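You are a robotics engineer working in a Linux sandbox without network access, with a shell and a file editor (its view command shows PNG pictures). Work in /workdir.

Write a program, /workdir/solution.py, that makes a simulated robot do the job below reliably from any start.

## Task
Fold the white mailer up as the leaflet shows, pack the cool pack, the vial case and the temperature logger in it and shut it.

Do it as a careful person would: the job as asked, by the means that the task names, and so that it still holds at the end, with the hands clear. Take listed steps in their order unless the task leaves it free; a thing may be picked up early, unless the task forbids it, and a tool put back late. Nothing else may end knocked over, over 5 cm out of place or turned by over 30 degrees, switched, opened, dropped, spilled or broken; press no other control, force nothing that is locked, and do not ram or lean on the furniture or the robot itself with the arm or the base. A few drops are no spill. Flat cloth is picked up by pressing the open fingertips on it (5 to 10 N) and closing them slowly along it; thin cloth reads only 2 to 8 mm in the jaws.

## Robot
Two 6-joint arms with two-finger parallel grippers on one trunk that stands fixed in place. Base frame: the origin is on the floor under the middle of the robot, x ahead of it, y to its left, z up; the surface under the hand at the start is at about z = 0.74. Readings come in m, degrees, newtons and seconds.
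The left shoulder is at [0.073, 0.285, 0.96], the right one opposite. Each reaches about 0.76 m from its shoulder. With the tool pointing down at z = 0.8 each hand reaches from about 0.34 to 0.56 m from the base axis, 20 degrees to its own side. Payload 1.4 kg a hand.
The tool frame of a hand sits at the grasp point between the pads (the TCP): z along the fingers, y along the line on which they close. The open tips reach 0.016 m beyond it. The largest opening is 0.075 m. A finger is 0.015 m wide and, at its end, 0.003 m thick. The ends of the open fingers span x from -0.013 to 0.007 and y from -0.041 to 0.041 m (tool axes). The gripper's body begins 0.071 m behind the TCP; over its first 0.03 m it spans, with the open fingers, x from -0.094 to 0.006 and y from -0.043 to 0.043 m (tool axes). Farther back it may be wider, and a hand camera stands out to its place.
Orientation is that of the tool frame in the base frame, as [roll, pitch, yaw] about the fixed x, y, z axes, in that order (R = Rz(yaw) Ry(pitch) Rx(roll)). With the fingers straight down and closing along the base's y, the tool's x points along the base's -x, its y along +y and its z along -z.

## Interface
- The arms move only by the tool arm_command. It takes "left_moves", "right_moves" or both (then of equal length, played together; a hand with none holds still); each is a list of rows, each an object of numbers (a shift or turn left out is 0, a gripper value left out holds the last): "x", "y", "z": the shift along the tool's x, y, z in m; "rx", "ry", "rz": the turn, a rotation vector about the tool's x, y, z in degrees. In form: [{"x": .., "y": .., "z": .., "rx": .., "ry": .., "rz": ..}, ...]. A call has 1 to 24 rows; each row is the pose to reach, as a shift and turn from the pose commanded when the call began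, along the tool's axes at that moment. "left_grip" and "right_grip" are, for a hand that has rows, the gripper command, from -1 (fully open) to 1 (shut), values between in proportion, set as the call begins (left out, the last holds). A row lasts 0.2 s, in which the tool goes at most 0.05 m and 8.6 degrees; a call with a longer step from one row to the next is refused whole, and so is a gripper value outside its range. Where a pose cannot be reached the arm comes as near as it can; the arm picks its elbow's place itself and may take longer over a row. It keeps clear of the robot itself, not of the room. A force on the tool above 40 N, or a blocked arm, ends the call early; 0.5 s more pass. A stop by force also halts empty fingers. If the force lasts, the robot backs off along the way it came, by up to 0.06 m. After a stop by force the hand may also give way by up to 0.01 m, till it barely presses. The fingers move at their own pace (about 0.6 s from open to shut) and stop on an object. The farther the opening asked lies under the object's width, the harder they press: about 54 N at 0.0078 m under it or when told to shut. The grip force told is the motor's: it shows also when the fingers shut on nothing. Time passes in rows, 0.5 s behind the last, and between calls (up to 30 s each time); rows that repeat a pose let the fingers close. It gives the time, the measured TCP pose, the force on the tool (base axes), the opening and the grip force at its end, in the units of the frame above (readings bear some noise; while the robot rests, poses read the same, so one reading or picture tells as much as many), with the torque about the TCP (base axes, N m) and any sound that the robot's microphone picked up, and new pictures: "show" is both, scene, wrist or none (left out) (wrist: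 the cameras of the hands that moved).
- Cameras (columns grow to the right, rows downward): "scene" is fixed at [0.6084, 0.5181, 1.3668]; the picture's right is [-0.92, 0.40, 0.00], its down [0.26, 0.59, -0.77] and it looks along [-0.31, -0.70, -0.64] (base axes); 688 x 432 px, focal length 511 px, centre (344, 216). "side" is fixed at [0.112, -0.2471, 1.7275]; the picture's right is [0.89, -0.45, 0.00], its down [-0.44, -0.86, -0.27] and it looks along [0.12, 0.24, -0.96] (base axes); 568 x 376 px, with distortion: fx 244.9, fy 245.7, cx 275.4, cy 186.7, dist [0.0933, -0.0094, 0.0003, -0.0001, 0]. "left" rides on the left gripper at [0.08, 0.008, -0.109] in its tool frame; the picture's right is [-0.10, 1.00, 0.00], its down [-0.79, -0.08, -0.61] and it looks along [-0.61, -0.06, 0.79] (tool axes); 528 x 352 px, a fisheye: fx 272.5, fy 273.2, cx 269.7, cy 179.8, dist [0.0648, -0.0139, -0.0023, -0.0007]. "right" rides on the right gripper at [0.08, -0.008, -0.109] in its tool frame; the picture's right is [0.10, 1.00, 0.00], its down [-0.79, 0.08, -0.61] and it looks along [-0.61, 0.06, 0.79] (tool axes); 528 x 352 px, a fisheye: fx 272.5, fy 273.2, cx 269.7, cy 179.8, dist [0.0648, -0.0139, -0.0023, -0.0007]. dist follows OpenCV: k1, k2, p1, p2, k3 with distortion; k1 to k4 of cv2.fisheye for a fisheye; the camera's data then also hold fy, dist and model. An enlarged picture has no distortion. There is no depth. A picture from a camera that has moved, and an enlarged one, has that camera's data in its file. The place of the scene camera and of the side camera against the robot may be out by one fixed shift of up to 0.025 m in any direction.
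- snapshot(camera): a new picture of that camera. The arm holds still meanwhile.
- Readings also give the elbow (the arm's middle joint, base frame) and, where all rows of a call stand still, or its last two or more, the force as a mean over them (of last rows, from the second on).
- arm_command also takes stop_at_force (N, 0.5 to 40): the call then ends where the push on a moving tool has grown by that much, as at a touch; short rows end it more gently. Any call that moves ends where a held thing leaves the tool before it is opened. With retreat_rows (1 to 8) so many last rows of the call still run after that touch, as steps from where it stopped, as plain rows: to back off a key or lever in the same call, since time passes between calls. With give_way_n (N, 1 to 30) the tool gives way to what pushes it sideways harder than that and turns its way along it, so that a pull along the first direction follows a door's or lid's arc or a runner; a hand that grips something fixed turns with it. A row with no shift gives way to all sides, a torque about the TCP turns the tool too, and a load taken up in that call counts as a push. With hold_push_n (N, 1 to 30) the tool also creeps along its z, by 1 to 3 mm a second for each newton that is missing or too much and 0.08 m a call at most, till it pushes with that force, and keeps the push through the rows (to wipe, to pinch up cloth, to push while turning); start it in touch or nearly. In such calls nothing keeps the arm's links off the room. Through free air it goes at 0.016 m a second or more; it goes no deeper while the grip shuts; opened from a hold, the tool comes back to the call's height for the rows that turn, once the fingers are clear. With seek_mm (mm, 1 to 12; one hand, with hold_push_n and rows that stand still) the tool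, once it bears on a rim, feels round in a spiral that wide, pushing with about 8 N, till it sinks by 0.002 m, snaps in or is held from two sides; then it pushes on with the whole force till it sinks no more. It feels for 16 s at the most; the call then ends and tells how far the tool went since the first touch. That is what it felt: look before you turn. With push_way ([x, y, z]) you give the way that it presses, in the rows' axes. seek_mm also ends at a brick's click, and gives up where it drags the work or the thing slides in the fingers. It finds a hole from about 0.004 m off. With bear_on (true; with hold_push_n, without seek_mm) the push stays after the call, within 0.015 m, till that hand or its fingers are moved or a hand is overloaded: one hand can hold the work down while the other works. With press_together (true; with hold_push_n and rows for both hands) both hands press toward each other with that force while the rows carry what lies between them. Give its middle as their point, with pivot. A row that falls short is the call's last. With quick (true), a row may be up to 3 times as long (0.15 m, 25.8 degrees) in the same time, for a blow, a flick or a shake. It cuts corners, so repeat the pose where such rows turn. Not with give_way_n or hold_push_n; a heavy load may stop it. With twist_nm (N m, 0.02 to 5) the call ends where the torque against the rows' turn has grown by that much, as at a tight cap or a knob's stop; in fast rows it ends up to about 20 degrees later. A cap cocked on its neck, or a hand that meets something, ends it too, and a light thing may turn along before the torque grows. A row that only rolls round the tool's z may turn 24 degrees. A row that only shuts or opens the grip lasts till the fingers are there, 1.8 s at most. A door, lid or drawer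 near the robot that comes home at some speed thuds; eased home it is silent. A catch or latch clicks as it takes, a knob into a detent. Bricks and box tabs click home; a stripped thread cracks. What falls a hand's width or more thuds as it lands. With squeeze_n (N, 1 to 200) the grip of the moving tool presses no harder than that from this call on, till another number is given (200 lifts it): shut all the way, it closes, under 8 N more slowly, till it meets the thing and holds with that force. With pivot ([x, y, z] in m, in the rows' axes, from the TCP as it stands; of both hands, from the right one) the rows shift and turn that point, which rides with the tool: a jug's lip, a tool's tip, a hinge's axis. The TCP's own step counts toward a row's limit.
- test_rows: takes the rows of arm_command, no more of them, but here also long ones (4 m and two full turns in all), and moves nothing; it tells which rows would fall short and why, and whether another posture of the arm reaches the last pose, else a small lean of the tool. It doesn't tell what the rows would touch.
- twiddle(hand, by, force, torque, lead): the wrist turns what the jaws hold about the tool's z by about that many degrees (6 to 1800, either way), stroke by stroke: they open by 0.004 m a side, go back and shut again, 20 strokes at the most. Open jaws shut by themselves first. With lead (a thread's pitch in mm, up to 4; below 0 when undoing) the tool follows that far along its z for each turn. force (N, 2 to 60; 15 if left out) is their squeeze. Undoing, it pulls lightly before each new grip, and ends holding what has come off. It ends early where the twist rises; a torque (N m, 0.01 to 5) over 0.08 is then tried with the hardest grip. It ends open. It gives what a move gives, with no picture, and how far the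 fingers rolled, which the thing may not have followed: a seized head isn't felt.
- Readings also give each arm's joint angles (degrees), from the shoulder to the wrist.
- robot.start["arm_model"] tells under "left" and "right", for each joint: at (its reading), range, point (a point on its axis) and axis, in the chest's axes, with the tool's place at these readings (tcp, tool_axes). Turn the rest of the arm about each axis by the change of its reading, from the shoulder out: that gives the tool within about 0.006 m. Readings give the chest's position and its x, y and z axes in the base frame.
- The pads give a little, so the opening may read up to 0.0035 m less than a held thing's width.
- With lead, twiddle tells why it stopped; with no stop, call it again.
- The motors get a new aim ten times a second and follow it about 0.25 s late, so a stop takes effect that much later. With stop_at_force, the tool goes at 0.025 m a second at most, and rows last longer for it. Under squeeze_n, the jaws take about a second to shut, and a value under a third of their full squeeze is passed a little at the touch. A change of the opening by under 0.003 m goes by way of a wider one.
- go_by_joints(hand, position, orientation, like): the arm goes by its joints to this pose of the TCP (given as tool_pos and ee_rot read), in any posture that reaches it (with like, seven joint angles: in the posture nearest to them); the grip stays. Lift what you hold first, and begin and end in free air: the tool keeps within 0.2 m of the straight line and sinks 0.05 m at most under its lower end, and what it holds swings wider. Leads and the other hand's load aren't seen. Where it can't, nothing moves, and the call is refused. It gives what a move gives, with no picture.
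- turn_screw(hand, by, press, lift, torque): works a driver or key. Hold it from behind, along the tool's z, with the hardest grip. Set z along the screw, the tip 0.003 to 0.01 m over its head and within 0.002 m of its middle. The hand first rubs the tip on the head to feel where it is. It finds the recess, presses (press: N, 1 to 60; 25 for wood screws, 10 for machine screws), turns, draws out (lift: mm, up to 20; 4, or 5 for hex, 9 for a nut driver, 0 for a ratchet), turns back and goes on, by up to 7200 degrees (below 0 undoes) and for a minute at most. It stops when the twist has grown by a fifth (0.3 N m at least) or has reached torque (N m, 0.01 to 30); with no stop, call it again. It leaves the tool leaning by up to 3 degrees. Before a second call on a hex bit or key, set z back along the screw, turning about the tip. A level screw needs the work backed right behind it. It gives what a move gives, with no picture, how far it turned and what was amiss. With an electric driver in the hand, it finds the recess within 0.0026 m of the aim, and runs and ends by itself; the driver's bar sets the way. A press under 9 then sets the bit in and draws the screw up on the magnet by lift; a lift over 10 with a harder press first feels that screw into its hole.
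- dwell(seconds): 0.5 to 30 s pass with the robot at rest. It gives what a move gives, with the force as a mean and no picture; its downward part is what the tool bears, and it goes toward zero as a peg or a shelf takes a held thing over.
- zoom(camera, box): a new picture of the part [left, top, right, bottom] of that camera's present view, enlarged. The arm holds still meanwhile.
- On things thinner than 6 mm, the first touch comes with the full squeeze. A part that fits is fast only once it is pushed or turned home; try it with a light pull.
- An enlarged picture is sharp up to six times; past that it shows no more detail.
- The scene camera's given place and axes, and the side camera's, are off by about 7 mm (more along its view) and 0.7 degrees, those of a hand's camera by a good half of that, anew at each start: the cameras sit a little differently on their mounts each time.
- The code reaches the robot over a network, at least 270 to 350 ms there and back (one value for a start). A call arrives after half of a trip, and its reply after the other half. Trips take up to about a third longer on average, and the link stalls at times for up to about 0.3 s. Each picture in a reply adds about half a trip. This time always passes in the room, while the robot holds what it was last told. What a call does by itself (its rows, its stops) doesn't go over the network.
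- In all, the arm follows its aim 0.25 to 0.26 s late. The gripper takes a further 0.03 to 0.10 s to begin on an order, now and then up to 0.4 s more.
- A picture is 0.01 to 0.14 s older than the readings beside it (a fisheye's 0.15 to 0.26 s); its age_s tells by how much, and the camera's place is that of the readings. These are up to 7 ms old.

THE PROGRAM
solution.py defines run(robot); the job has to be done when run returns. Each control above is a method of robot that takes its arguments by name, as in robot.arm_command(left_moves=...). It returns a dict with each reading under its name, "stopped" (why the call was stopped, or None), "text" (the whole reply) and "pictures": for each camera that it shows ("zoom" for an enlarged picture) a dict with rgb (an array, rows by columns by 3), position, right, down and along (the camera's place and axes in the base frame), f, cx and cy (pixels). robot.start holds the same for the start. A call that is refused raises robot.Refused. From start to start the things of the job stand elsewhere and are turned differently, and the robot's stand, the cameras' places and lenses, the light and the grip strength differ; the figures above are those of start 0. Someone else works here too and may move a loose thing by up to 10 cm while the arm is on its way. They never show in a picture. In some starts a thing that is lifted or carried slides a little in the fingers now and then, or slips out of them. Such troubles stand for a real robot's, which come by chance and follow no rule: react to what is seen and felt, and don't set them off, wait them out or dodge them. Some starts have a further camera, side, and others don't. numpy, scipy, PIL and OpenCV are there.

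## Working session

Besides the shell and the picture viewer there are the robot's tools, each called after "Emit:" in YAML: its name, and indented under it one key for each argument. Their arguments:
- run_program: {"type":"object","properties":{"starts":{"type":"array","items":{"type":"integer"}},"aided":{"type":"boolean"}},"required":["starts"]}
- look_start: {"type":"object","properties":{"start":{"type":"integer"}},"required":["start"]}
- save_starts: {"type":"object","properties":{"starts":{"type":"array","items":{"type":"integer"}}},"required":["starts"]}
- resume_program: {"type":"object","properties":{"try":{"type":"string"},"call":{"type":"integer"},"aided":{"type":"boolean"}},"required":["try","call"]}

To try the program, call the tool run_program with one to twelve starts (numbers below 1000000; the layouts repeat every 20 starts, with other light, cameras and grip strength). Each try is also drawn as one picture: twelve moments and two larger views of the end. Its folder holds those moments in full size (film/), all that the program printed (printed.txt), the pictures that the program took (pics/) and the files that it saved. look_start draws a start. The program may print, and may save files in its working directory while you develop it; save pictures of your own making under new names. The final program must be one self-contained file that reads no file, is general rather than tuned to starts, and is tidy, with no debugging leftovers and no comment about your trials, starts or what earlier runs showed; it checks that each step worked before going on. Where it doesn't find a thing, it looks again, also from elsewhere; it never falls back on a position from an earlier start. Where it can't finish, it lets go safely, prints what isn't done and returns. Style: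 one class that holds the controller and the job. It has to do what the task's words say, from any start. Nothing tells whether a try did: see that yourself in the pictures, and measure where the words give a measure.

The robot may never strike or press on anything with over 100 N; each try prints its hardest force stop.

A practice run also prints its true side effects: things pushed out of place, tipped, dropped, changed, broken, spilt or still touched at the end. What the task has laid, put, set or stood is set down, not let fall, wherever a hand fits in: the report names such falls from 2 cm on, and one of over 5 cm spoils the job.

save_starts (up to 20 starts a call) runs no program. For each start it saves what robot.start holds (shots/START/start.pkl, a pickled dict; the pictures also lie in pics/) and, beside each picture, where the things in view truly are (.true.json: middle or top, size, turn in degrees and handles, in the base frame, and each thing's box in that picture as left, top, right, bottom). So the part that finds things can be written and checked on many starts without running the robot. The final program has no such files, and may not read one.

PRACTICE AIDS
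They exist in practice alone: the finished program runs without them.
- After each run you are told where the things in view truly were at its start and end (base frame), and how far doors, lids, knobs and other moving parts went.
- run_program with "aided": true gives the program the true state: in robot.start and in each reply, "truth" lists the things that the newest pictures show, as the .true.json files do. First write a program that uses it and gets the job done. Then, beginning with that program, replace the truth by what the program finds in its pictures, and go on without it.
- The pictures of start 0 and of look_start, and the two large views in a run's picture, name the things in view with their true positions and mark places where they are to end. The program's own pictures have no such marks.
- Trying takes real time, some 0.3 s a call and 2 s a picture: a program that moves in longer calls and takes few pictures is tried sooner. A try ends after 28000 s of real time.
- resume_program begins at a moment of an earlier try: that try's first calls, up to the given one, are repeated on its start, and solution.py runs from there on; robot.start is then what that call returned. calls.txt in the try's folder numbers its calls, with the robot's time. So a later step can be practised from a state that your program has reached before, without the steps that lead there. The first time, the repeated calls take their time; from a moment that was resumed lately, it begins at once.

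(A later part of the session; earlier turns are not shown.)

```bash
cd /workdir && cat src/d_items.py src/f_job.py src/z_run.py
```

```text
    # ------------------------------------------------------------ carrying the things

    def reachable(self, hand, tool):
        """Whether the hand can take this pose clear of the robot's plate, the table and the leaflet."""
        balls, radius = apply(tool, HAND_BALLS[:, :3]), HAND_BALLS[:, 3]
        to_plate = np.linalg.norm(balls - np.clip(balls, *PLATFORM), axis=1)
        to_leaflet = (self.far - balls[:, 0]) * cos(LEAFLET_LEAN) + (balls[:, 2] - TABLE) * sin(LEAFLET_LEAN)
        to_left = np.maximum(self.left + 20 - balls[:, 1], np.where(balls[:, 0] < self.far - 200, 99, 0))
        if (np.min([to_plate, to_leaflet, to_left, balls[:, 2] - TABLE - 10], 0) - radius).min() < 14:
            return False
        arm = self.arms[hand]
        joints, miss = solve_joints(arm, tool, arm.rest)
        return miss < 1 and spare_turn(arm, joints) > 4 and joints[2] > 0.62

    def workable(self, hand, tool):
        return all(self.reachable(hand, shifted) for shifted in (tool, pose(HOVER * UP) @ tool))

    def can_take(self, hand, name, grasp):
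        """Whether the hand can take this grasp, and there is room for its fingers."""
        tool = on_table(self.items[name]) @ grasp.tool
        fingers = apply(tool, grid([-12, 5], np.array([-1, 1]) * (grasp.opening / 2 + 4), [14]))
        crowded = any((np.abs(unapply(on_table(place), fingers))[:, :2] < ITEMS[other].size[:2] / 2 + 2).all(1).any()
                      for other, place in self.items.items() if other != name and other not in self.packed)
        return not crowded and self.workable(hand, tool)

    def choose_grasp(self, hand, name, grasps):
        return next((grasp for grasp in grasps if self.can_take(hand, name, grasp)), None)

    def travel(self, hand, tool):
        """Takes the open hand over the table to a pose, and looks from there."""
        goal, now = Way(tool, NO_PUSH, FINGERTIP), self.arms[hand].way
        path = [self.shifted(hand, max(0, TABLE + HOVER - now.pose[2, 3]) * UP), goal]
        joints, _ = solve_joints(self.arms[hand], tool, self.arms[hand].rest)
        if abs(joints[5] - self.arms[hand].joints[5]) > 2.4:  # the short way round would pass the wrist's stop
            path.insert(1, self.way(hand, (380, 300, 110), tilt(15, 0), -U, frame=WORLD))
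        return self.take_views({hand: path})[0]

    def sight_near(self, view, name):
        """Notes the thing's place from a close picture and tells how far that is from where it was thought."""
        sightings = [(np.linalg.norm(s.place[:2] - self.items[name][:2]), s) for s in sight_item(view, ITEMS[name])]
        distance, sighting = min(sightings, key=lambda pair: pair[0], default=(np.inf, None))
        if distance < 200:
            self.items[name] = sighting.place
        return distance

    def seek_item(self, name):
        """Looks for a thing all over the table, from more places if it isn't seen at first."""
        self.items.pop(name, None)
        for stops in (SURVEY[:1], SURVEY[1:4], SEARCH):
            self.clear_hands()
            self.find_items(self.tour(stops), [name])
            if name in self.items:
                return
        raise RuntimeError(f"the {name} can't be found")

    def hand_for(self, name):
        return "left" if self.items[name][1] > 0 else "right"

    def pick(self, hand, name, grasps):
        """Looks at the thing from close by and lifts it. Gives the grasp, or None if none suits."""
        for _ in range(5):
            self.move(OTHER[hand], self.way(OTHER[hand], (340, 280, 160), -UP, -U, frame=WORLD))
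            grasp = self.choose_grasp(hand, name, grasps)
            if grasp is None:
                return None
            hover = pose(HOVER * UP) @ on_table(self.items[name]) @ grasp.tool
            moved = self.sight_near(self.travel(hand, hover), name)
            if moved > 200:
                self.seek_item(name)
            grasp = self.choose_grasp(hand, name, grasps) if moved < 25 else None
            if grasp is None or apart(hover, on_table(self.items[name]) @ grasp.tool)[1] > 25:
                continue
            way = Way(on_table(self.items[name]) @ grasp.tool, NO_PUSH, FINGERTIP)
            self.move(hand, self.shifted(hand, 28 * UP, way), width=grasp.opening, hold=1)
            self.move(hand, way, step=12, hold=1)
            self.move(hand, way, width=0, hold=5, squeeze_n=ITEM_SQUEEZE)
            self.load = hand, name, grasp
            if self.has_load():
                self.move(hand, self.shifted(hand, CARRY * UP), step=15)
                return grasp
            self.release(hand, OPEN)
        raise RuntimeError(f"the {name} can't be gripped")

    def has_load(self):
        hand, _, grasp = self.load
        return abs(self.opening(hand) - grasp.width - 2) < 8

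    def release(self, hand, width, leaving=HOVER * UP):
        self.load = None
        self.move(hand, self.shifted(hand, 0 * UP), width=width, hold=3, squeeze_n=200)
        self.move(hand, self.shifted(hand, leaving), step=25)

    def set_down(self, way, width, leaving=HOVER * UP, over=12):
        hand, name, _ = self.load
        if not self.has_load():
            raise RuntimeError(f"the {name} has slipped out of the fingers")
        self.move(hand, self.shifted(hand, over * UP, way), step=20)
        self.move(hand, way._replace(force=-2 * UP), step=8, hold=1)
        self.release(hand, width, leaving)

    def put_back(self):
        """Returns a thing to where it lay, or notes that it is lost."""
        hand, name, grasp = self.load
        if not self.has_load():
            self.load = None
            del self.items[name]
            return
        way = Way(on_table(self.items[name]) @ grasp.tool, NO_PUSH, FINGERTIP)
        height = 88 if self.angles["front"] > 60 else CARRY
        rise = way.pose[2, 3] + height - self.arms[hand].way.pose[2, 3]
        self.move(hand, self.shifted(hand, rise * UP), self.shifted(hand, height * UP, way), step=25)
        self.set_down(way, grasp.opening)

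    def work_area(self, goal):
        """For each spot of the map, how far it is from what the blank and the hands will sweep over."""
        outline = np.vstack([panel.outline for panel in PANELS.values()])
        outline, last = np.c_[outline, np.zeros(len(outline))], np.array([WORK_X + 10, goal[1], 0])
        return distances([np.vstack([apply(on_table(place), outline) for place in np.linspace(*ends, 8)])
                          for ends in ((self.place, goal), (goal + (-10, 15, 4), last + (0, 15, 4)),
                                       (goal - (10, 15, 4), last - (0, 15, 4)))]
                         + [apply(on_table(goal), grid([130, 265], [-260, 0], [0])),
                            apply(on_table(last), grid([-65, 90], [-360, 360], [0]))])

    def parking_places(self, hand, name, area):
        """Free places beside the work, the handiest first."""
        spots = grid(MAP_X, MAP_Y)[((area > 50) & (self.room > 48)).ravel()]
        for other, place in self.items.items():
            if other != name and other not in self.packed:
                spots = spots[np.linalg.norm(spots - place[:2], axis=1) > 100]
        cost = (np.linalg.norm(spots - (450, 400 * SIDE[hand]), axis=1)
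                + 0.5 * np.linalg.norm(spots - self.items[name][:2], axis=1))
        spots = spots[np.argsort(cost)]
        spots = spots[np.sort(np.unique(spots // 25, axis=0, return_index=True)[1])[:60]]
        outward = np.degrees(np.arctan2(*(spots - self.arms[hand].points[0, :2]).T[::-1]))
        places = [np.array([*spot, yaw + twist]) for spot, yaw in zip(spots, outward) for twist in (0, 180, 30, 210, -30, 150)]
        return [place for place in places if margin(name, place, area) > 13]

    def plan_parking(self, name, area):
        """A grasp and a place to carry the thing to, where possible one from which it can be packed."""
        hand = self.hand_for(name)
        grasps = list(itertools.islice((g for g in any_grasps(name) if self.can_take(hand, name, g)), 0, 48, 4))
        places = self.parking_places(hand, name, area)
        handy = (place for place in places
                 if any(self.workable(hand, on_table(place) @ grasp.tool) for grasp in packing_grasps(name)))
        for place in itertools.chain(handy, places):
            for grasp in grasps:
                if self.workable(hand, on_table(place) @ grasp.tool):
                    return grasp, place
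        raise RuntimeError(f"there is no way to move the {name}")

    def park(self, name, area):
        grasp, place = self.plan_parking(name, area)
        hand = self.hand_for(name)
        if self.pick(hand, name, [grasp]):
            way = Way(on_table(place) @ grasp.tool, NO_PUSH, FINGERTIP)
            self.move(hand, self.shifted(hand, CARRY * UP, way), step=25)
            self.items[name] = place
            self.set_down(way, grasp.opening)
            if self.sight_near(self.take_views({hand: [self.arms[hand].way]})[0], name) > 200:
                self.seek_item(name)

    def clear_hands(self):
        """Sets down what is carried, lets go, backs both hands off along their fingers and lifts them."""
        def try_to(action, *arguments, **options):
            try:
                action(*arguments, **options)
            except (RuntimeError, self.robot.Refused) as trouble:
                print("While letting go:", trouble)

        if self.load:
            try_to(self.put_back)
        self.load = None
        busy = [hand for hand, arm in self.arms.items() if arm.way.pose[2, 3] < TABLE + 100 or arm.width < OPEN]
        for hand in busy:
            try_to(self.move, hand, Way(self.measured(hand), NO_PUSH, FINGERTIP), hold=2, squeeze_n=200,
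                   width=min(OPEN, self.opening(hand) + 20))
        for hand in busy:
            fingers = self.arms[hand].way.pose[:3, 2]
            try_to(self.move, hand, self.shifted(hand, 50 * UP - 30 * fingers + 8 * SIDE[hand] * V))

    def make_room(self, goal):
        """Moves the things that lie where the blank and the hands will be."""
        area = self.work_area(goal)
        for _ in range(12):
            for name in set(ITEMS) - set(self.items):
                self.seek_item(name)
            names = [name for name in ITEMS if margin(name, self.items[name], area) < 4]
            if not names:
                return
            try:
                self.park(max(names, key=lambda name: abs(self.items[name][1])), area)
            except RuntimeError as trouble:
                print("Trying again:", trouble)
                self.clear_hands()
        raise RuntimeError("the things can't be moved out of the way")

    # ------------------------------------------------------------ sliding the mailer

    def slide(self, goal):
        """Presses on the mailer with both hands and slides it toward a place on the table."""
        start = self.place.copy()
        twist = np.clip((goal[2] - start[2] + 180) % 360 - 180, -40, 40)
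        spots = {}
        for hand, side in SIDE.items():
            if self.angles[hand + " wall"] > 60:
                spots[hand] = np.array([-8, 89 * side, 62])
            elif self.angles["back"] > 60 or self.angles["front"] > 60:
                spots[hand] = np.array([0, 135 * side, 3])
            else:
                spots[hand] = np.array([*(82 * ray(90 * side - start[2] - twist / 2)), 3])

        def touching(share, height=0.0, force=NO_PUSH):
            place = start + share * np.array([*(goal[:2] - start[:2]), twist])
            ways = {}
            for hand, spot in spots.items():
                point = (apply(on_table(place), spot) - TABLE * UP) * [1, SIDE[hand], 1] + (height + 3) * UP
                lean = tilt(np.interp(point[0], [240, 330], [0, 16]), 34)
                ways[hand] = self.way(hand, point, lean, V, force, frame=WORLD)
            return ways

        def together(*steps):
            return {hand: [ways[hand] for ways in steps] for hand in HANDS}

        self.play(together(touching(0, 50)), dict.fromkeys(HANDS, 0), squeeze_n=200)
        self.play(together(touching(0, 12)), hold=1)
        self.play(together(touching(0), touching(0, 0, -SLIDE_PUSH * UP)), step=7, hold=1)
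        path = [touching(share, 0, -SLIDE_PUSH * UP) for share in (0, 0.25, 0.5, 0.75, 1)]
        for hand in HANDS:
            pull = path[-1][hand].pose[:3, 3] - path[0][hand].pose[:3, 3]
            pull *= 0.5 * SLIDE_PUSH / max(np.linalg.norm(pull), 6)
            for ways in path:
                ways[hand] = ways[hand]._replace(force=ways[hand].force + pull)
        self.play(together(*path), step=11, hold=1)
        rest = {hand: Way(self.measured(hand), NO_PUSH, FINGERTIP) for hand in HANDS}
        self.play({hand: [rest[hand], self.shifted(hand, 45 * UP, rest[hand])] for hand in HANDS})
        self.place = start + [*(goal[:2] - start[:2]), twist]

    def station(self, behind=0, before=0, farthest=WORK_X):
        """The place for a step that needs so much room behind the base's middle and so much table before it."""
        return np.array([max(min(farthest, self.far - behind), self.near + before), min(0, self.left - 445), 0])

    def bring_to(self, goal, reach=10, swing=4):
        """Slides the mailer until it lies at the goal."""
        for _ in range(7):
            self.place[2] = (self.place[2] + 180) % 360 - 180
            leaning = any(15 < self.angles[hand + " wall"] < 80 for hand in HANDS)  # leaves nothing to press on
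            if leaning or (np.abs(self.place - goal) < [reach, 2 * reach, swing]).all():
                return
            self.slide(goal)
            self.look()
        raise RuntimeError("the mailer doesn't slide into place")

    # ------------------------------------------------------------ the job

    def achieve(self, goal, done, expected, station, *action, tries=4):
        """Repeats an action, with a new look after each try, until its goal is seen to be reached."""
        for self.attempt in range(tries):
            if done():
                return
            try:
                self.bring_to(station)
                action[0](*action[1:])
            except (RuntimeError, self.robot.Refused) as trouble:
                print(f"Trying again for {goal}: {trouble}")
                self.clear_hands()
            self.look(expected)
        if not done():
            raise RuntimeError(f"gave up on {goal}")

    def beyond(self, angle, *names):
        return lambda: all(self.angles[name] >= angle for name in names)

    def side_angle(self, hand):
        return sum(self.angles[f"{hand} {name}"] for name in ("wall", "top", "inner"))

    def is_locked(self, hand):
        return self.side_angle(hand) > 245 and self.angles[hand + " wall"] > 82

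    def prepare(self):
        self.survey()
        flat = self.station(288, farthest=360)
        self.make_room(flat)
        self.look()
        self.bring_to(flat)
        self.calibrate(self.tour(CLOSE_UPS))

    def lift_lid(self):
        def attempt():
            if self.angles["right wing"] < 5 or self.attempt % 3 == 2:
                self.pry_wing()
            else:
                self.raise_lid()

        self.achieve("a lifted lid", self.beyond(30, "back"), {"back": 42, "right wing": 12},
                     self.station(288, farthest=360), attempt, tries=8)

    def pry_walls(self):
        self.achieve("a lifted front wall", self.beyond(4.5, "front"), {"front": 7}, self.station(0, 130, 402),
                     self.pry_front, tries=6)
        for hand in HANDS:
            self.achieve(f"a lifted {hand} side", lambda: self.side_angle(hand) > 9, {hand + " inner": 15},
                         self.station(farthest=402), self.pry_side, hand, tries=6)

    def raise_walls(self):
        for wall, station, action in (("front", self.station(farthest=402), self.fold_front),
                                      ("back", self.station(205), self.fold_back)):
            expected = {wall: 88, f"left {wall} ear": -35, f"right {wall} ear": -35, "lid": self.angles["lid"]}
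            self.achieve(f"an upright {wall} wall", self.beyond(80, wall), expected, station, action)

    def turn_ears(self):
        for hand in HANDS[::-1]:
            ears = [f"{hand} {wall} ear" for wall in WALLS]
            self.achieve(f"turned-in {hand} ears", self.beyond(EAR_ANGLE, *ears), dict.fromkeys([*ears, *WALLS], 85),
                         self.station(188), self.holding, self.fold_ears, hand)

    def lock_sides(self):
        for hand in HANDS:
            expected = dict.fromkeys([f"{hand} wall", f"{hand} top", f"{hand} inner", *WALLS], 88)
            self.achieve(f"a locked {hand} side", lambda: self.is_locked(hand), expected, self.station(),
                         self.holding, self.fold_side, hand)

    def pack_all(self):
        for name in SLOTS:
            self.achieve(f"a packed {name}", lambda: name in self.packed, {}, self.station(), self.pack, name, tries=6)

    def turn_flaps(self):
        for hand in HANDS:
            self.achieve(f"a folded {hand} wing", self.beyond(82, hand + " wing"), {hand + " wing": 88}, self.station(),
                         self.holding, self.fold_wing, hand)
        self.achieve("a folded tuck flap", self.beyond(42, "tuck"), {"tuck": 50, "lid": self.angles["lid"]},
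                     self.station(), self.holding, self.fold_tuck, "right")

    def shut(self):
        self.achieve("a shut lid", self.beyond(82, "lid"), {"lid": 90, "tuck": 88}, self.station(), self.shut_lid, "right")

    def do_job(self):
        steps = {"making room": self.prepare, "lifting the lid": self.lift_lid, "lifting the walls' edges": self.pry_walls,
                 "raising the front and back walls": self.raise_walls, "turning the ears in": self.turn_ears,
                 "locking the side walls": self.lock_sides, "packing": self.pack_all,
                 "folding the wings and the tuck flap": self.turn_flaps, "shutting the lid": self.shut}
        for number, step in enumerate(steps.values()):
            try:
                step()
            except (RuntimeError, self.robot.Refused) as trouble:
                print(f"Stopped: {trouble}. Not done: {', '.join(list(steps)[number:])}.")
                self.clear_hands()
                return
        self.play({hand: [self.home(hand)] for hand in HANDS})
        print("The mailer is folded, packed and shut.")


def run(robot):
    Packer(robot).do_job()
```

```bash
cd /workdir && cat src/e_folds.py
```

```text
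    # ------------------------------------------------------------ holding the mailer and pushing its flaps

    def bear(self, hand, way, width, over=55):
        """Comes down gently on a waypoint and takes up its push."""
        self.move(hand, self.shifted(hand, over * UP, way), width=width, squeeze_n=200)
        self.settle(hand, self.shifted(hand, 10 * UP, way))
        self.move(hand, self.shifted(hand, 0 * UP, way), step=7)
        self.move(hand, way, step=15, hold=1)

    def hold_flat(self, hand, u, v, width, out, force=20.0, front=0, over=55, forward=0, x=V):
        """Presses with the fingertips on card that lies on the table."""
        way = self.way(hand, (u, v, 1 + 6.5 * sin(out)), tilt(front, out), x, -force * UP)
        self.bear(hand, way._replace(point=way.point + forward * np.sign(-way.pose[0, 1]) * V), width, over)

    def gripping(self, hand, u, w, width, front, force=0.0):
        """The waypoint at which the jaws stand astride what is upright on the hand's side."""
        return self.straddling(hand, (90 - width / 2, w), 0, width, (0, -force), front=front, u=u)

    def right_wall(self, hand, wall):
        """Takes a leaning wall by its ear and sets it upright."""
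        sign, lean = (1, 51) if wall == "back" else (-1, 18)

        def on_ear(angle, width, force=0.0, over=0.0):
            u, w = (51.5, 1.5) + 22 * ray(angle) + 28 * ray(angle + 90)
            return self.gripping(hand, sign * u, w + over, width, lean + sign * (angle - 90), force)

        start = self.angles[wall]
        self.move(hand, on_ear(start, 36, over=60), on_ear(start, 36), width=36, hold=1)
        self.move(hand, on_ear(start, 3), width=0, squeeze_n=12, hold=4)
        self.move(hand, on_ear(start, 3, 3), on_ear(94, 3, 7), step=10, hold=1)
        self.move(hand, on_ear(90, 3))
        self.move(hand, on_ear(90, 3), width=36, squeeze_n=200, hold=2)
        self.move(hand, on_ear(90, 36, over=50))

    def hold(self, hand):
        """Holds the mailer by the base, by both ears of this side, or by its finished wall."""
        if min(self.angles[f"{hand} {wall} ear"] for wall in WALLS) < EAR_ANGLE:
            self.move(hand, self.way(hand, (-30, 150, 150), tilt(18, 30), V), width=0)
            self.hold_flat(hand, 18, 36, 0, 30, 16, front=18, over=95)
            return
        locked = self.is_locked(hand)
        for wall in WALLS:
            if self.angles[wall] < 85 and not locked:
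                self.right_wall(hand, wall)
        u, w, thickness, lean = (-10, 38, 9.6, 30) if locked else (3, 12, 3, 28)
        self.move(hand, self.gripping(hand, u, 105, 40, lean), width=40)
        self.move(hand, self.gripping(hand, u, w, 40, lean), hold=1)
        self.move(hand, self.gripping(hand, u, w, thickness, lean), width=0, squeeze_n=30, hold=4)
        self.move(hand, self.gripping(hand, u, w, thickness, lean, 14), hold=1)

    def hold_top(self, hand):
        """Presses one fingertip on a finished side wall, just outside the path of the lid's wing."""
        self.move(hand, self.straddling(hand, (130, 110), 45, 24, front=0, u=-20), width=24)
        self.bear(hand, self.straddling(hand, (90, 62), 45, 24, (-1.5, -20), front=0, u=-20), 24, 18)

    def let_go(self, hand):
        if not self.arms[hand].way.force.any():
            return
        self.move(hand, self.shifted(hand, 0 * UP))
        if self.opening(hand) > 1.5:
            self.move(hand, self.arms[hand].way, width=40, hold=2, squeeze_n=200)
        self.retire(hand, 100)

    def holding(self, action, hand):
        """One hand acts while the other holds the mailer."""
        self.move(hand, self.home(hand), width=0)
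        self.hold(OTHER[hand])
        action(hand)
        self.let_go(OTHER[hand])

    def retire(self, hand, height=0):
        self.move(hand, *self.lifting(hand, height), self.home(hand))

    def pry(self, hand, crease, outward, length, x, squeeze, roll, pitch=0):
        """Lifts the edge of a flap that lies flat.

        One finger holds the card inside the crease, the other is shut on the cut edge, and the hand rolls
        about the first.
        """
        def stance(inset, angle, force=0.0, outer=0.0, width=OPEN):
            z = (outward * sin(angle) - UP * cos(angle)) * cos(pitch) - x * sin(pitch)
            spot = np.array([*crease, 3 + 6.5 * sin(pitch)]) + (length - inset) * outward
            way = self.way(hand, spot, z, x, -force * UP, finger=-outward, width=width)
            return way._replace(point=way.point * [1, 1 - 2 * outer, 1])  # the outer finger's share of the push

        level = -2.3  # the outer fingertip lies on the table, lower than the inner one by the card's thickness
        self.move(OTHER[hand], self.home(OTHER[hand]))
        outer, harder = PRY_VARIANTS[self.attempt % len(PRY_VARIANTS)]
        self.bear(hand, stance(OPEN - 4, level, PRY_PUSH, outer), OPEN, 42)
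        self.move(hand, stance(OPEN - 5, level, PRY_PUSH, outer, OPEN - 2), width=0, squeeze_n=squeeze + harder, hold=3)
        width = max(self.opening(hand), 60)
        self.move(hand, *(stance(width, angle, PRY_PUSH, -0.09, width)
                          for angle in np.linspace(level, roll, int(np.ceil((roll - level) / 8.2)) + 1)[1:]),
                  step=50, twist=8.5)
        self.move(hand, stance(width, roll, PRY_PUSH / 2, 0, width), stance(width, roll / 2, 3, 0, width),
                  width=OPEN, squeeze_n=200)
        self.move(hand, self.shifted(hand, 42 * UP, stance(OPEN - 4, 0)))

    def pushing(self, hand, fold, angle, force=0.0, gap=0.0, radius=None):
        """The waypoint at which the shut fingers bear on a flap that stands at this angle."""
        planned, front, out, _, dig, _ = course(fold, angle)
        radius = planned if radius is None else radius
        along, normal = heading(fold, angle), heading(fold, angle + 90)
        fingers = FINGERS @ axes(tilt(front, out), fold.x).T
        touching = ((fingers @ along <= max(fold.length - radius, 1)) & (fingers[:, 2] <= fold.top - fold.crease[2]))
        tip = fold.crease + radius * along - (1.5 + gap + (fingers[touching] @ normal).max()) * normal
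        tip[2] = max(tip[2], -fingers[:, 2].min())
        return self.way(hand, tip, tilt(front, out), fold.x, force * normal - (force > 0) * dig * along)

    def push_round(self, hand, fold, angle, goal, waypoint=None):
        """Pushes a flap round to an angle, harder wherever it lags behind the fingers' path."""
        waypoint = waypoint or self.pushing
        force, slipped = fold.force, 0.0
        for _ in range(25):
            aim = min(angle + course(fold, angle)[5], goal)
            way = waypoint(hand, fold, aim, force, radius=course(fold, aim)[0] + slipped)
            self.move(hand, way, step=12, hold=1)
            planned, reached = (complex(*(np.array([fold.flat, fold.raised]) @ (tip - fold.crease)))
                                for tip in (self.tip(hand, way.pose), self.tip(hand)))
            lag = np.angle(planned / reached)
            angle = aim - np.degrees(lag)
            limit = course(fold, angle)[3]
            if angle > goal - fold.slack or (aim == goal and force >= limit):
                return
            behind = lag * abs(reached) / max(self.softness(hand, heading(fold, angle + 90)), 1.2)
            force = float(np.clip(force + (1.8 if angle > goal - 25 else 0.8) * behind, 0.5, limit))
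            slipped += abs(reached) - abs(planned)
            slipped -= np.clip(slipped, -fold.slip, fold.slip)

    def ease_back(self, hand, fold, *angles):
        self.move(hand, *(self.pushing(hand, fold, angle) for angle in angles))

    # ------------------------------------------------------------ the front and back walls and their ears

    def pry_wing(self):
        self.pry("right", (170, 82.3), V, 50.2, -U, 9, 22, pitch=22)

    def pry_front(self):
        self.pry("right", (-51.5, 30), -U, 59, V, 11, 22)

    def pry_side(self, hand):
        self.pry(hand, (-25, 159), V, 57.5, -U, 10, 38)

    def raise_lid(self):
        """Shovels one finger in under the pried wing and swings lid and back wall up."""
        def shovel(angle, v, over=0.0, lift=0.0, push=0.0):
            along, normal = heading(BACK_WALL, angle), heading(BACK_WALL, angle + 90)
            slant = turn(UP, np.radians(np.interp(angle, [15, 60], [14, 0])))  # spares reach and room at the back
            return self.way("right", 51.5 * U + 118 * along + over * normal + v * V, slant @ tilt(0, 64),
                            slant @ -along, lift * normal - push * V, finger=-normal, width=OPEN)

        lean = np.interp(self.place[0], [250, 340], [-8, 14])  # clear of the robot's plate and the table's edge
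        self.hold_flat("left", -13 + lean / 4, 60, 40, 34, front=lean)
        self.move("right", shovel(0, 150, 40), width=OPEN)
        self.settle("right", shovel(0, 142, 10))
        self.move("right", shovel(0, 140, 2.7, -1), step=8, hold=1)
        self.move("right", shovel(0, 115, 2.7, -0.5, 1.5), shovel(0, 85, 3.5, 0, 2.5), shovel(0, 66, 4, 0, 4),
                  shovel(15, 66, 0, 2, 1), step=9)
        self.move("right", *(shovel(angle, 66, 0, 2.5) for angle in (30, 45, 60, 75, 90, 104)), step=20)
        self.move("right", *(shovel(angle, 66) for angle in (90, 75, 60, 46)), shovel(46, 160))
        self.move("right", self.way("right", (60, 230, 140), tilt(0, 40), -U))
        self.move("left", *self.lifting("left", 60))

    def fold_front(self):
        start = max(8, self.angles["front"] - 20)
        entry = self.pushing("right", FRONT_WALL, start, radius=69)
        self.move("right", self.shifted("right", 40 * UP, entry), width=0)
        self.hold_flat("left", 27, 45, 28, 42, 26, forward=10)
        self.move("right", entry, step=12, hold=1)
        self.move("right", self.pushing("right", FRONT_WALL, start, 0.3), step=10, hold=1)
        self.push_round("right", FRONT_WALL, start, 160)
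        self.ease_back("right", FRONT_WALL, 145, 130, 110, 90, 70)
        self.move("right", self.way("right", (-100, 80, 110), tilt(33, 18), V), self.home("right"))
        self.move("left", *self.lifting("left", 70))

    def fold_back(self):
        start = np.clip(self.angles["back"] - 17, 25, 65)
        entry = self.pushing("right", BACK_WALL, start)
        aside = self.way("right", (51.5 + 100 * cos(start), 165, 100 * sin(start) - 6), tilt(14, 48), -U)
        self.move("left", self.way("left", (-40, 190, 120), tilt(0, 20), -U))
        self.hold_flat("left", -10, 148, OPEN, 28, 18, x=-V)
        self.move("right", self.way("right", (60, 220, 130), tilt(10, 40), -U), aside, entry, width=0)
        self.push_round("right", BACK_WALL, start + 4, 161)
        self.ease_back("right", BACK_WALL, 145, 130, 110, 90, 70)
        self.move("right", self.shifted("right", -135 * self.box[:3, 1]), self.way("right", (20, 230, 130), tilt(0, 45), -U))
        self.move("left", *self.lifting("left", 40), self.way("left", (-40, 200, 130), tilt(0, 20), -U))

    def fold_ears(self, hand):
        """Folds both ears of one side in, far enough for them to spring back along the base's edge."""
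        back, front = (self.angles[f"{hand} {wall} ear"] for wall in WALLS)
        if back < 35:
            start = min(back, -20) - 12
            entry = self.pushing(hand, BACK_EAR_START, start, gap=8)
            aside = self.shifted(hand, SIDE[hand] * 55 * self.box[:3, 1] + 12 * UP, entry)
            self.move(hand, self.way(hand, (40, 210, 100), tilt(0, 50), BACK_EAR_START.x), aside, entry)
            self.push_round(hand, BACK_EAR_START, start + 20, 102)
            self.ease_back(hand, BACK_EAR_START, 80, 55, 30)
            self.move(hand, self.way(hand, (25, 175, 45), tilt(10, 50), BACK_EAR_START.x))
        if back < EAR_ANGLE:
            self.move(hand, self.way(hand, (15, 200, 60), tilt(22, 45), V), self.way(hand, (45, 155, 28), tilt(22, 45), V),
                      self.pushing(hand, BACK_EAR, 15, gap=3))
            self.push_round(hand, BACK_EAR, 40, 170)
            self.ease_back(hand, BACK_EAR, 140, 115, 90, 70)
            self.move(hand, *self.lifting(hand, 55))
        if front < EAR_ANGLE:
            entry = self.pushing(hand, FRONT_EAR, min(front - 22, 20), gap=5)
            self.move(hand, self.shifted(hand, 70 * UP, entry), entry)
            self.push_round(hand, FRONT_EAR, min(front - 7, 35), 168)
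            self.ease_back(hand, FRONT_EAR, 140, 115, 90, 70)
        self.retire(hand, 65)

    # ------------------------------------------------------------ the side walls

    def straddling(self, hand, spot, out, width, force=(0, 0), front=40, u=18):
        """The waypoint at which the jaws open across a side wall, with the inner finger's pad at (v, w)."""
        z = np.array([sin(front), -sin(out) * cos(front), -cos(out) * cos(front)])
        tip = np.array(spot) + 6 * sin(front) * ray(90 - out)
        return self.way(hand, (u, *tip), z, -U, (0, *force), finger=-V, width=width)

    def raise_side(self, hand):
        """Shovels the shut fingers in under a side, raises it and opens the jaws on the way."""
        def raising(angle, radius, out, width, force, front, u):
            return self.straddling(hand, (93.4, 1.5) + radius * ray(angle), out, width, force * ray(angle + 90), front, u)

        height = np.clip(30 * sin(self.side_angle(hand)), 4.5, 8)  # midway between the table and the lifted edge
        self.move(hand, self.straddling(hand, (236, 60), 50, 0, front=12, u=0))
        self.settle(hand, self.straddling(hand, (230, height), 58, 0, front=12, u=0), UP, 1.5)
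        self.move(hand, self.shifted(hand, -24 * SIDE[hand] * self.box[:3, 1]), step=12)
        self.move(hand, raising(12, 108, 58, 0, 1, 12, 0), raising(30, 102, 52, 0, 1, 24, 5),
                  raising(40, 100, 46, 0, 1, 30, 10), step=20)
        self.move(hand, raising(55, 94, 44, 64, 1, 36, 10), width=64, hold=2)
        self.move(hand, raising(65, 80, 42, 64, 1, 40, 14), raising(78, 72, 42, 64, 1, 40, 18), step=20)
        self.settle(hand, raising(90, 74, 42, 64, 2, 40, 18), UP, 2.5)

    def right_side(self, hand):
        """Cages the upper edge of a half-rolled side that has sprung back, and sets it upright."""
        def caging(angle, force=0.0):
            out = np.interp(angle, [50, 90], [50, 38])
            pad = (93.4, 1.5) + 48 * ray(angle) + 1.5 * ray(angle - 90)
            return self.straddling(hand, pad - 36 * ray(-out), out, 36, force * ray(angle + 90),
                                   np.interp(angle, [50, 90], [28, 40]))

        angles = np.linspace(min(self.angles[hand + " wall"], 80) - 8, 92, 4)
        first = caging(angles[0])
        self.move(hand, self.shifted(hand, -50 * first.pose[:3, 2], first), width=36)
        self.move(hand, first, *(caging(angle, 2) for angle in angles[1:]), step=14, hold=1)

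    def fold_side(self, hand):
        """Raises a side wall, rolls its inner wall over the ears and works the tab into its slot."""
        if self.side_angle(hand) - self.angles[hand + " wall"] < 55:
            self.raise_side(hand)
            rolling = ROLLING
        else:
            self.right_side(hand)
            rolling = ROLLING[3:]
        for top, radius, out, force, drag in rolling:
            along, normal, width = ray(110 + top), ray(200 + top), self.arms[hand].width
            spot = WALL_TOP + 6.6 * ray(90 + top) + radius * along - 1.5 * normal
            self.move(hand, self.straddling(hand, spot, out, width, force * normal + drag * along), step=12, hold=1)
        for angle, radius, out, width, force in ((205, 38, 24, 50, 2.5), (215, 40, 16, 44, 2.5), (230, 44, 6, 40, 2)):
            normal = ray(angle + 90)
            spot = (WALL_TOP + 6.6 * ray(45 + angle / 2) + radius * ray(angle)
                    - (1.5 + 3 * max(0, sin(angle + out))) * normal)
            self.move(hand, self.straddling(hand, spot, out, width, force * normal - (3, 0)),
                      width=width, step=12, hold=1, squeeze_n=25)
        self.move(hand, self.straddling(hand, (73, 18), 0, 22, (-1, 0)), self.straddling(hand, (85.3, 20), 7, 9.6),
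                  width=0, step=20, hold=4)
        self.move(hand, self.straddling(hand, (85.3, 19), 0, 9.6), step=12, hold=2)
        self.let_go(OTHER[hand])
        for out, force in ((-8, 4), (-15, 6), (-21, 9)):
            self.move(hand, self.straddling(hand, (85.3, 19), out, 9.6, (0, -force)), step=12, hold=2)
            if "click" in str(self.reply.get("heard")):
                break
        self.move(hand, self.straddling(hand, (85.3, 19), 0, 9.6), step=12, hold=1)
        self.move(hand, self.arms[hand].way, width=max(35, self.opening(hand) + 20), hold=2, squeeze_n=200)
        self.retire(hand, 70)

    # ------------------------------------------------------------ packing

    def pack(self, name):
        if name not in self.items:
            self.seek_item(name)
        hand = self.hand_for(name)
        grasp = self.pick(hand, name, packing_grasps(name))
        if grasp is None:
            self.park(name, distances([apply(self.box, grid([-100, 130], [-160, 160], [0]))]))
            return
        entry, slot, roll = SLOTS[name]

        def over(u, v, height, roll):
            place = pose((u, v, 3 + height + grasp.width / 2 * abs(sin(roll))), turn(U, np.radians(roll)))
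            return Way(self.box @ place @ pose(NO_PUSH, turn(UP, np.radians(grasp.yaw))) @ grasp.tool, NO_PUSH, FINGERTIP)

        self.move(hand, self.shifted(hand, 60 * UP), self.way(hand, (-25, 200, 90), tilt(PACKING_LEAN), -U),
                  over(-15, entry, 85, 0), over(-4, entry, 70, roll), step=25)
        self.settle(hand, over(0, entry, 30, roll))
        if entry != slot:
            self.move(hand, over(2, entry, 4, roll), step=12)
        self.set_down(over(3, slot, 0, roll), grasp.width + 8, 85 * UP - 12 * self.box[:3, 0], 3 if entry != slot else 12)
        del self.items[name]

    # ------------------------------------------------------------ the lid

    def fold_wing(self, hand):
        """Pushes a wing round with the front finger and pinches it flat against the upright lid."""
        def pad(forward, v, width, force=NO_PUSH):
            return self.way(hand, wing.crease + forward * wing.raised + v * V, (sin(10), -sin(68), -cos(68)), -UP,
                            force, finger=-U, width=width)

        def waypoint(_, fold, angle, force, radius):
            lean = np.interp(angle, [70, 115], [6, 0])  # the lid gives way until the wing is upright
            v, forward = radius * ray(angle) - np.interp(angle, [0, 90], [4.5, 1.5]) * ray(angle + 90)
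            return pad(lean + forward, v, 50, force * heading(fold, angle + 90))

        wing = WING._replace(crease=np.insert(lid_point(89 + self.angles["lid"], 89, 48), 1, 82.3))
        outside = self.way(hand, (20, 200, 170), (0.2, -1, -0.8), V - UP)
        self.move(hand, outside, pad(-30, 100, 50), pad(-30, 39, 50), width=50)
        self.push_round(hand, wing, 0, 120, waypoint)
        self.move(hand, pad(30, -28, 42, -2 * V), pad(8, -38, 11), width=11, step=8, hold=3)
        self.move(hand, pad(8, -38, 11), width=60, hold=2)
        self.move(hand, pad(50, -5, 60), pad(50, 100, 60), outside, self.home(hand))

    def fold_tuck(self, hand):
        """Clamps the tuck flap from the side and rolls it forward over the lid's edge."""
        def clamp(angle, back=0.0, off=0.0):
            along = np.insert(ray(86 + angle), 1, 0)
            z = -unit(V + along)
            return self.way(hand, np.insert(lid_point(86 - back, 86), 1, 36) + 24 * along - off * z, z, V)

        # The lid is leant back at the end, since the wrist can't roll farther.
        rolled = {angle: clamp(angle, 22 * max(0, angle - 45) / 35) for angle in (15, 30, 45, 52, 60, 75, 80)}
        back = 86 - self.angles["back"] - self.angles["lid"]
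        start = self.angles["tuck"] - back
        self.move(hand, self.way(hand, (0, 220, 220), (0.3, -1, -1), V), clamp(start, back, 60), width=60)
        self.move(hand, clamp(start, back), hold=1)
        self.move(hand, clamp(start, back), width=0, hold=4, squeeze_n=40)
        self.move(hand, *(rolled[angle] for angle in (15, 30, 45, 60, 75, 80) if angle > start), hold=1)
        self.move(hand, *(rolled[angle] for angle in (75, 60, 52)))
        self.move(hand, clamp(52, 3), width=40, hold=2, squeeze_n=200)
        self.move(hand, clamp(52, 3, 70), self.home(hand))

    def shut_lid(self, hand):
        """Swings the lid down with the tuck flap caged between the fingers, so that it goes in behind the wall."""
        def jaws(spot, lean, width, force=(0, 0), finger=-U, v=-8):
            z = (sin(lean) * cos(18), -sin(18), -cos(lean) * cos(18))
            u, w = spot + 6 * sin(18) * ray(90 + lean)
            return self.way(hand, (u, v, w), z, V, (force[0], 0, force[1]), finger=finger, width=width)

        holder = OTHER[hand]
        self.hold_top(holder)
        start, bent = self.angles["back"] + self.angles["lid"], self.angles["tuck"]
        rest = 89 + self.angles["lid"], bent + 2
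        first, lean, width, _ = tuck_push(start, bent, 40, False, rest)
        self.move(hand, jaws(np.array([-20, 215]), 10, width, v=120),
                  jaws(first + 20 * ray(start + bent - 70), lean + 6, width, v=10), width=width)
        trim = np.zeros(2)
        for lid, tuck, radius, caged in SHUTTING:
            if tuck < bent:
                continue
            spot, lean, width, force = tuck_push(max(lid, start + 1), tuck, radius, caged, rest)
            self.move(hand, jaws(spot, lean, width, force + trim), width=width, step=12, hold=1)
            lag = self.tip(hand, self.arms[hand].way.pose) - self.tip(hand)
            trim = np.clip(trim + lag[[0, 2]] * (0.16, 0.22), -3, 3)
            if apart(self.measured(holder), self.arms[holder].way.pose)[0] > 20:
                raise RuntimeError("the holding hand has slipped")
        for lid, lean, width, force in PRESSING:
            normal = ray(lid - 90)
            self.move(hand, jaws(lid_point(lid, 90, 62) + 1.5 * normal, lean, width, -force * normal, finger=U),
                      width=width, step=14, hold=1)
        self.retire(hand, 60)
        self.retire(holder, 50)
```

Emit:
resume_program:
  try: "055_start15"
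  call: 503
  aided: true

```text
start 15: the program ran to its end; ended at 1233 s after 28 calls; force stops 0; side effects: none; picture: runs/059_start15/film.png
truly, at the start (base frame, m): white mailer middle [0.471, 0.053, 0.741], turned -63.0 degrees; cool pack middle [0.456, 0.352, 0.748], turned 37.0 degrees; white mailer inside top [0.474, 0.055, 0.743], turned -63.0 degrees; vial case middle [0.47, -0.372, 0.749], turned -80.0 degrees; temperature logger middle [0.498, -0.268, 0.748], turned 9.0 degrees; white mailer left front ear middle [0.349, 0.118, 0.741], turned to -0.0 degrees (shut 90.0, open 0.0); white mailer left outer wall middle [0.415, 0.163, 0.741], turned to -0.0 degrees (shut 90.0, open 0.0); white mailer left wall top middle [0.4, 0.192, 0.741], turned to -0.0 degrees (shut 90.0, open 0.0); white mailer left inner wall middle [0.386, 0.221, 0.741], turned to -0.0 degrees (shut 90.0, open 0.0); white mailer front wall middle [0.399, 0.017, 0.741], turned to 0.0 degrees (shut 90.0, open 0.0); white mailer left back ear middle [0.491, 0.19, 0.741], turned to 0.0 degrees (shut 90.0, open 0.0); white mailer back wall middle [0.543, 0.09, 0.741], turned to -0.0 degrees (shut 90.0, open 0.0); white mailer right front ear middle [0.45, -0.083, 0.741], turned to -0.0 degrees (shut 90.0, open 0.0); white mailer left lid wing middle [0.567, 0.218, 0.741], turned to 0.0 degrees (shut 90.0, open 0.0); white mailer right outer wall middle [0.526, -0.056, 0.741], turned to -0.0 degrees (shut 90.0, open 0.0); white mailer lid middle [0.614, 0.126, 0.741], turned to -0.0 degrees (shut 90.0, open 0.0)
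truly, at the end (base frame, m): white mailer middle [0.416, 0.0, 0.741], turned -89.0 degrees; cool pack middle [0.41, 0.037, 0.751], turned -89.0 degrees; white mailer inside top [0.42, 0.0, 0.743], turned -89.0 degrees; vial case middle [0.417, -0.011, 0.752], turned -89.0 degrees; temperature logger middle [0.416, -0.048, 0.751], turned -88.0 degrees; white mailer left wall top middle [0.414, 0.09, 0.801], turned to 86.8 degrees (shut 90.0, open 0.0); white mailer right wall top middle [0.418, -0.091, 0.801], turned to 81.1 degrees (shut 90.0, open 0.0); white mailer left lid wing middle [0.415, 0.082, 0.777], turned to 89.1 degrees (shut 90.0, open 0.0); white mailer right lid wing middle [0.419, -0.079, 0.777], turned to 99.0 degrees (shut 90.0, open 0.0); white mailer left outer wall middle [0.414, 0.093, 0.771], turned to 89.5 degrees (shut 90.0, open 0.0); white mailer left inner wall middle [0.414, 0.086, 0.772], turned to 92.5 degrees (shut 90.0, open 0.0); white mailer right inner wall middle [0.418, -0.087, 0.773], turned to 98.1 degrees (shut 90.0, open 0.0); white mailer right outer wall middle [0.418, -0.094, 0.771], turned to 89.6 degrees (shut 90.0, open 0.0); white mailer lid middle [0.416, 0.0, 0.798], turned to 91.3 degrees (shut 90.0, open 0.0); white mailer front wall middle [0.364, -0.002, 0.771], turned to 89.1 degrees (shut 90.0, open 0.0); white mailer tuck flap middle [0.367, -0.001, 0.77], turned to 88.2 degrees (shut 90.0, open 0.0)
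truly, parts that move: white mailer left front ear turns from 90 (shut) to 0 (open) degrees: -0 at the start, -0 to -0 on the way, -0 at the end; white mailer left outer wall turns from 90 (shut) to 0 (open) degrees: -0 at the start, -0 to 90.1 on the way, 89.5 at the end; white mailer left wall top turns from 90 (shut) to 0 (open) degrees: -0 at the start, -0 to 86.8 on the way, 86.8 at the end; white mailer left inner wall turns from 90 (shut) to 0 (open) degrees: -0 at the start, -0 to 92.8 on the way, 92.5 at the end; white mailer front wall turns from 90 (shut) to 0 (open) degrees: 0 at the start, 0 to 89.8 on the way, 89.1 at the end; white mailer left back ear turns from 90 (shut) to 0 (open) degrees: 0 at the start, 0 to 89.9 on the way, 89.5 at the end; white mailer back wall turns from 90 (shut) to 0 (open) degrees: -0 at the start, -0 to 91.3 on the way, 91.3 at the end; white mailer right front ear turns from 90 (shut) to 0 (open) degrees: -0 at the start, -0 to -0 on the way, -0 at the end
```

```bash
cd /workdir && cat runs/059_start15/log.txt | cut -c1-260; cat dg.sh
```

```text
state ('055_start15', 503)
== 503 lock_sides t=1183.8 real=0
== 503 end t=1183.8 real=0
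== 503 pack_all t=1183.8 real=0
== 503 end t=1183.8 real=0
== 503 turn_flaps t=1183.8 real=0
== 503 end t=1183.8 real=0
504 hold_top:1361 l [-19.8 129.4 113.6] e[ 0.2 -0.6  3.6] w24 |  
505 bear:1313 l [-18.7  91.4  83.3] e[1.3 1.4 3.3] w24 |  
506 bear:1314 l [-19.   90.7  75. ] e[1.  0.7 3. ] w24 |  
507 bear:1314 l [-19.1  90.1  73. ] e[1.7 0.6 3.4] w24 |  
508 bear:1314 l [-20.6  89.7  71.8] e[0.9 0.3 2.9] w24 |  
509 bear:1315 l [-19.9  90.1  64.8] e[0.1 0.1 2.8] w24 |  
510 bear:1316 l [-21.9  88.2  63.5] e[-1.9 -1.8  1.5] F[ -0.   -1.5 -20. ] w25 g7 |  
511 shut_lid:1662 (l e[-1.9 -1.8  1.5] f[ 1.   0.2 19.5]) r [ 53.1  10.  211.4] e[-1.6  0.   1.8] w50 |  
512 shut_lid:1669 r [ 38.8  -5.2 191.9] e[5.6 2.8 4.1] F[ 0.1 -0.  -0.6] w50 | tuck=54 lid=2 
513 shut_lid:1669 r [  0.9  -5.5 173. ] e[-4.8  2.5 -4.3] F[-1.2 -0.  -2. ] w50 | tuck=62 lid=10 B=91 
514 shut_lid:1669 r [-11.7  -5.9 161.7] e[2.8 2.1 0.3] F[-0.6  0.  -1.8] w50 | tuck=70 lid=16 
515 shut_lid:1669 r [-29.6  -5.4 143.3] e[-0.7  2.6 -0.7] F[-0.2  0.  -2.5] w50 | tuck=76 lid=28 
516 shut_lid:1669 r [-36.3  -4.3 129.5] e[0.7 3.7 0.8] F[ 0.8  0.  -2.7] w50 | tuck=84 lid=35 
517 shut_lid:1669 r [-43.3  -2.2 111.2] e[-3.   5.8 -3.9] F[ 1.7  0.  -3.3] w41 | tuck=90 lid=44 
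518 shut_lid:1669 r [-41.8  -1.7 104.7] e[-2.4  6.3  1.6] F[ 2.8  0.  -2.8] w41 | tuck=99 Lw=88 lid=46 
519 shut_lid:1669 r [-38.8  -2.2  96.8] e[-1.2  5.8  1.8] F[ 3.2 -0.  -3.4] w41 | tuck=109 lid=49 
520 shut_lid:1669 r [-37.8  -2.5  93.3] e[-0.3  5.5  2.9] F[ 3.4 -0.  -3.8] w42 g2 | tuck=112 lid=51 
521 shut_lid:1669 r [-37.8  -2.2  82.8] e[ 1.6  5.8 -1.2] F[ 3.7 -0.  -4.3] w42 g4 | tuck=116 lid=58 
522 shut_lid:1669 r [-38.8  -2.3  76.3] e[ 2.   5.7 -1.4] F[ 3.7 -0.  -3.8] w42 g4 | lid=62 
523 shut_lid:1669 r [-40.1  -2.3  68.5] e[ 1.8  5.7 -1.1] F[ 3.6 -0.  -3.1] w42 g3 | lid=67 
524 shut_lid:1676 r [-9.1 -6.5 82.7] e[-1.9  1.5 -1.2] F[-1.5  0.  -4.3] w47 | tuck=103 lid=72 
525 shut_lid:1676 r [-10.2  -6.   75.8] e[-1.5  2.  -2.9] F[-1.1 -0.  -4.4] w55 | tuck=99 lid=78 
526 shut_lid:1676 r [-9.9 -4.9 70.9] e[-0.3  3.1 -2.6] F[-0.8 -0.  -4.9] w64 | tuck=96 lid=83 
527 shut_lid:1676 r [-9.8 -5.1 61.9] e[ 0.9  2.9 -1.9] F[-0.  0. -7.] w73 | tuck=88 lid=91 Ri=98 
528 shut_lid:1676 r [-9.8 -4.3 60.9] e[ 0.9  3.7 -3. ] F[ -0.  -0. -12.] w73 |  
529 retire:1380 r [-69.  247.6 148.7] e[ 1.  -2.4 -1.3] w72 | Li=92 
530 retire:1380 l [-68.5 249.8 149.8] e[ 1.5 -0.2 -0.2] w24 |  
531 look:1027 l [-39.8 117.8 148.8] e[ 1.6  3.  -0.5] w75 r [-45.9 113.3 148.8] e[ 0.4  0.3 -0.4] w75 |  
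  look [398.4   0.5   1.3] err [0.3 0.6 0.1] sh 0.58 10s F=89 B=90 lid=96/91 tuck=81/88 Lfe=90 Lbe=90 Lw=87 Lo=91 Lt=87 Li=98/92 Rfe=90 Rbe=90 Rw=99 Ro=90 Rt=91/81 Ri=95/98 amiss ['base', 'lid', 'Lo', 'Lt', 'Rfe', 'Ro']
== 531 look t=1232.7 real=56
== 531 shut t=1232.7 real=56
== 531 end t=1232.7 real=56
== 531 end t=1232.7 real=56
#!/bin/bash
# digest of runs
for d in "$@"; do echo "## $d"; python - "$d" <<'P'
import sys,re
d=sys.argv[1]; L=open(d+'/log.txt').read().split('\n'); out=[]; looks=0
for l in L:
    if l.startswith('  look'): looks+=1
    m=re.match(r'== (\d+) (\w+) t=([\d.]+)',l)
    if m and m[2] not in('look','end'): out.append(f'{m[2]}@{m[1]}({looks})'); looks=0
    if m and m[2]=='end': last=f'end@{m[1]} t={m[3]} ({looks})'
    if 'Error' in l and not l.startswith(' ') or 'clear_hands' in l and 'None' not in l and l.startswith('  clear') or 'heard' in l and 'click' not in l: out.append('\n   !'+l.strip()[:170]+'\n  ')
print('  ',' '.join(out),last)
P
head -12 $d/printed.txt | cut -c1-200; done
```

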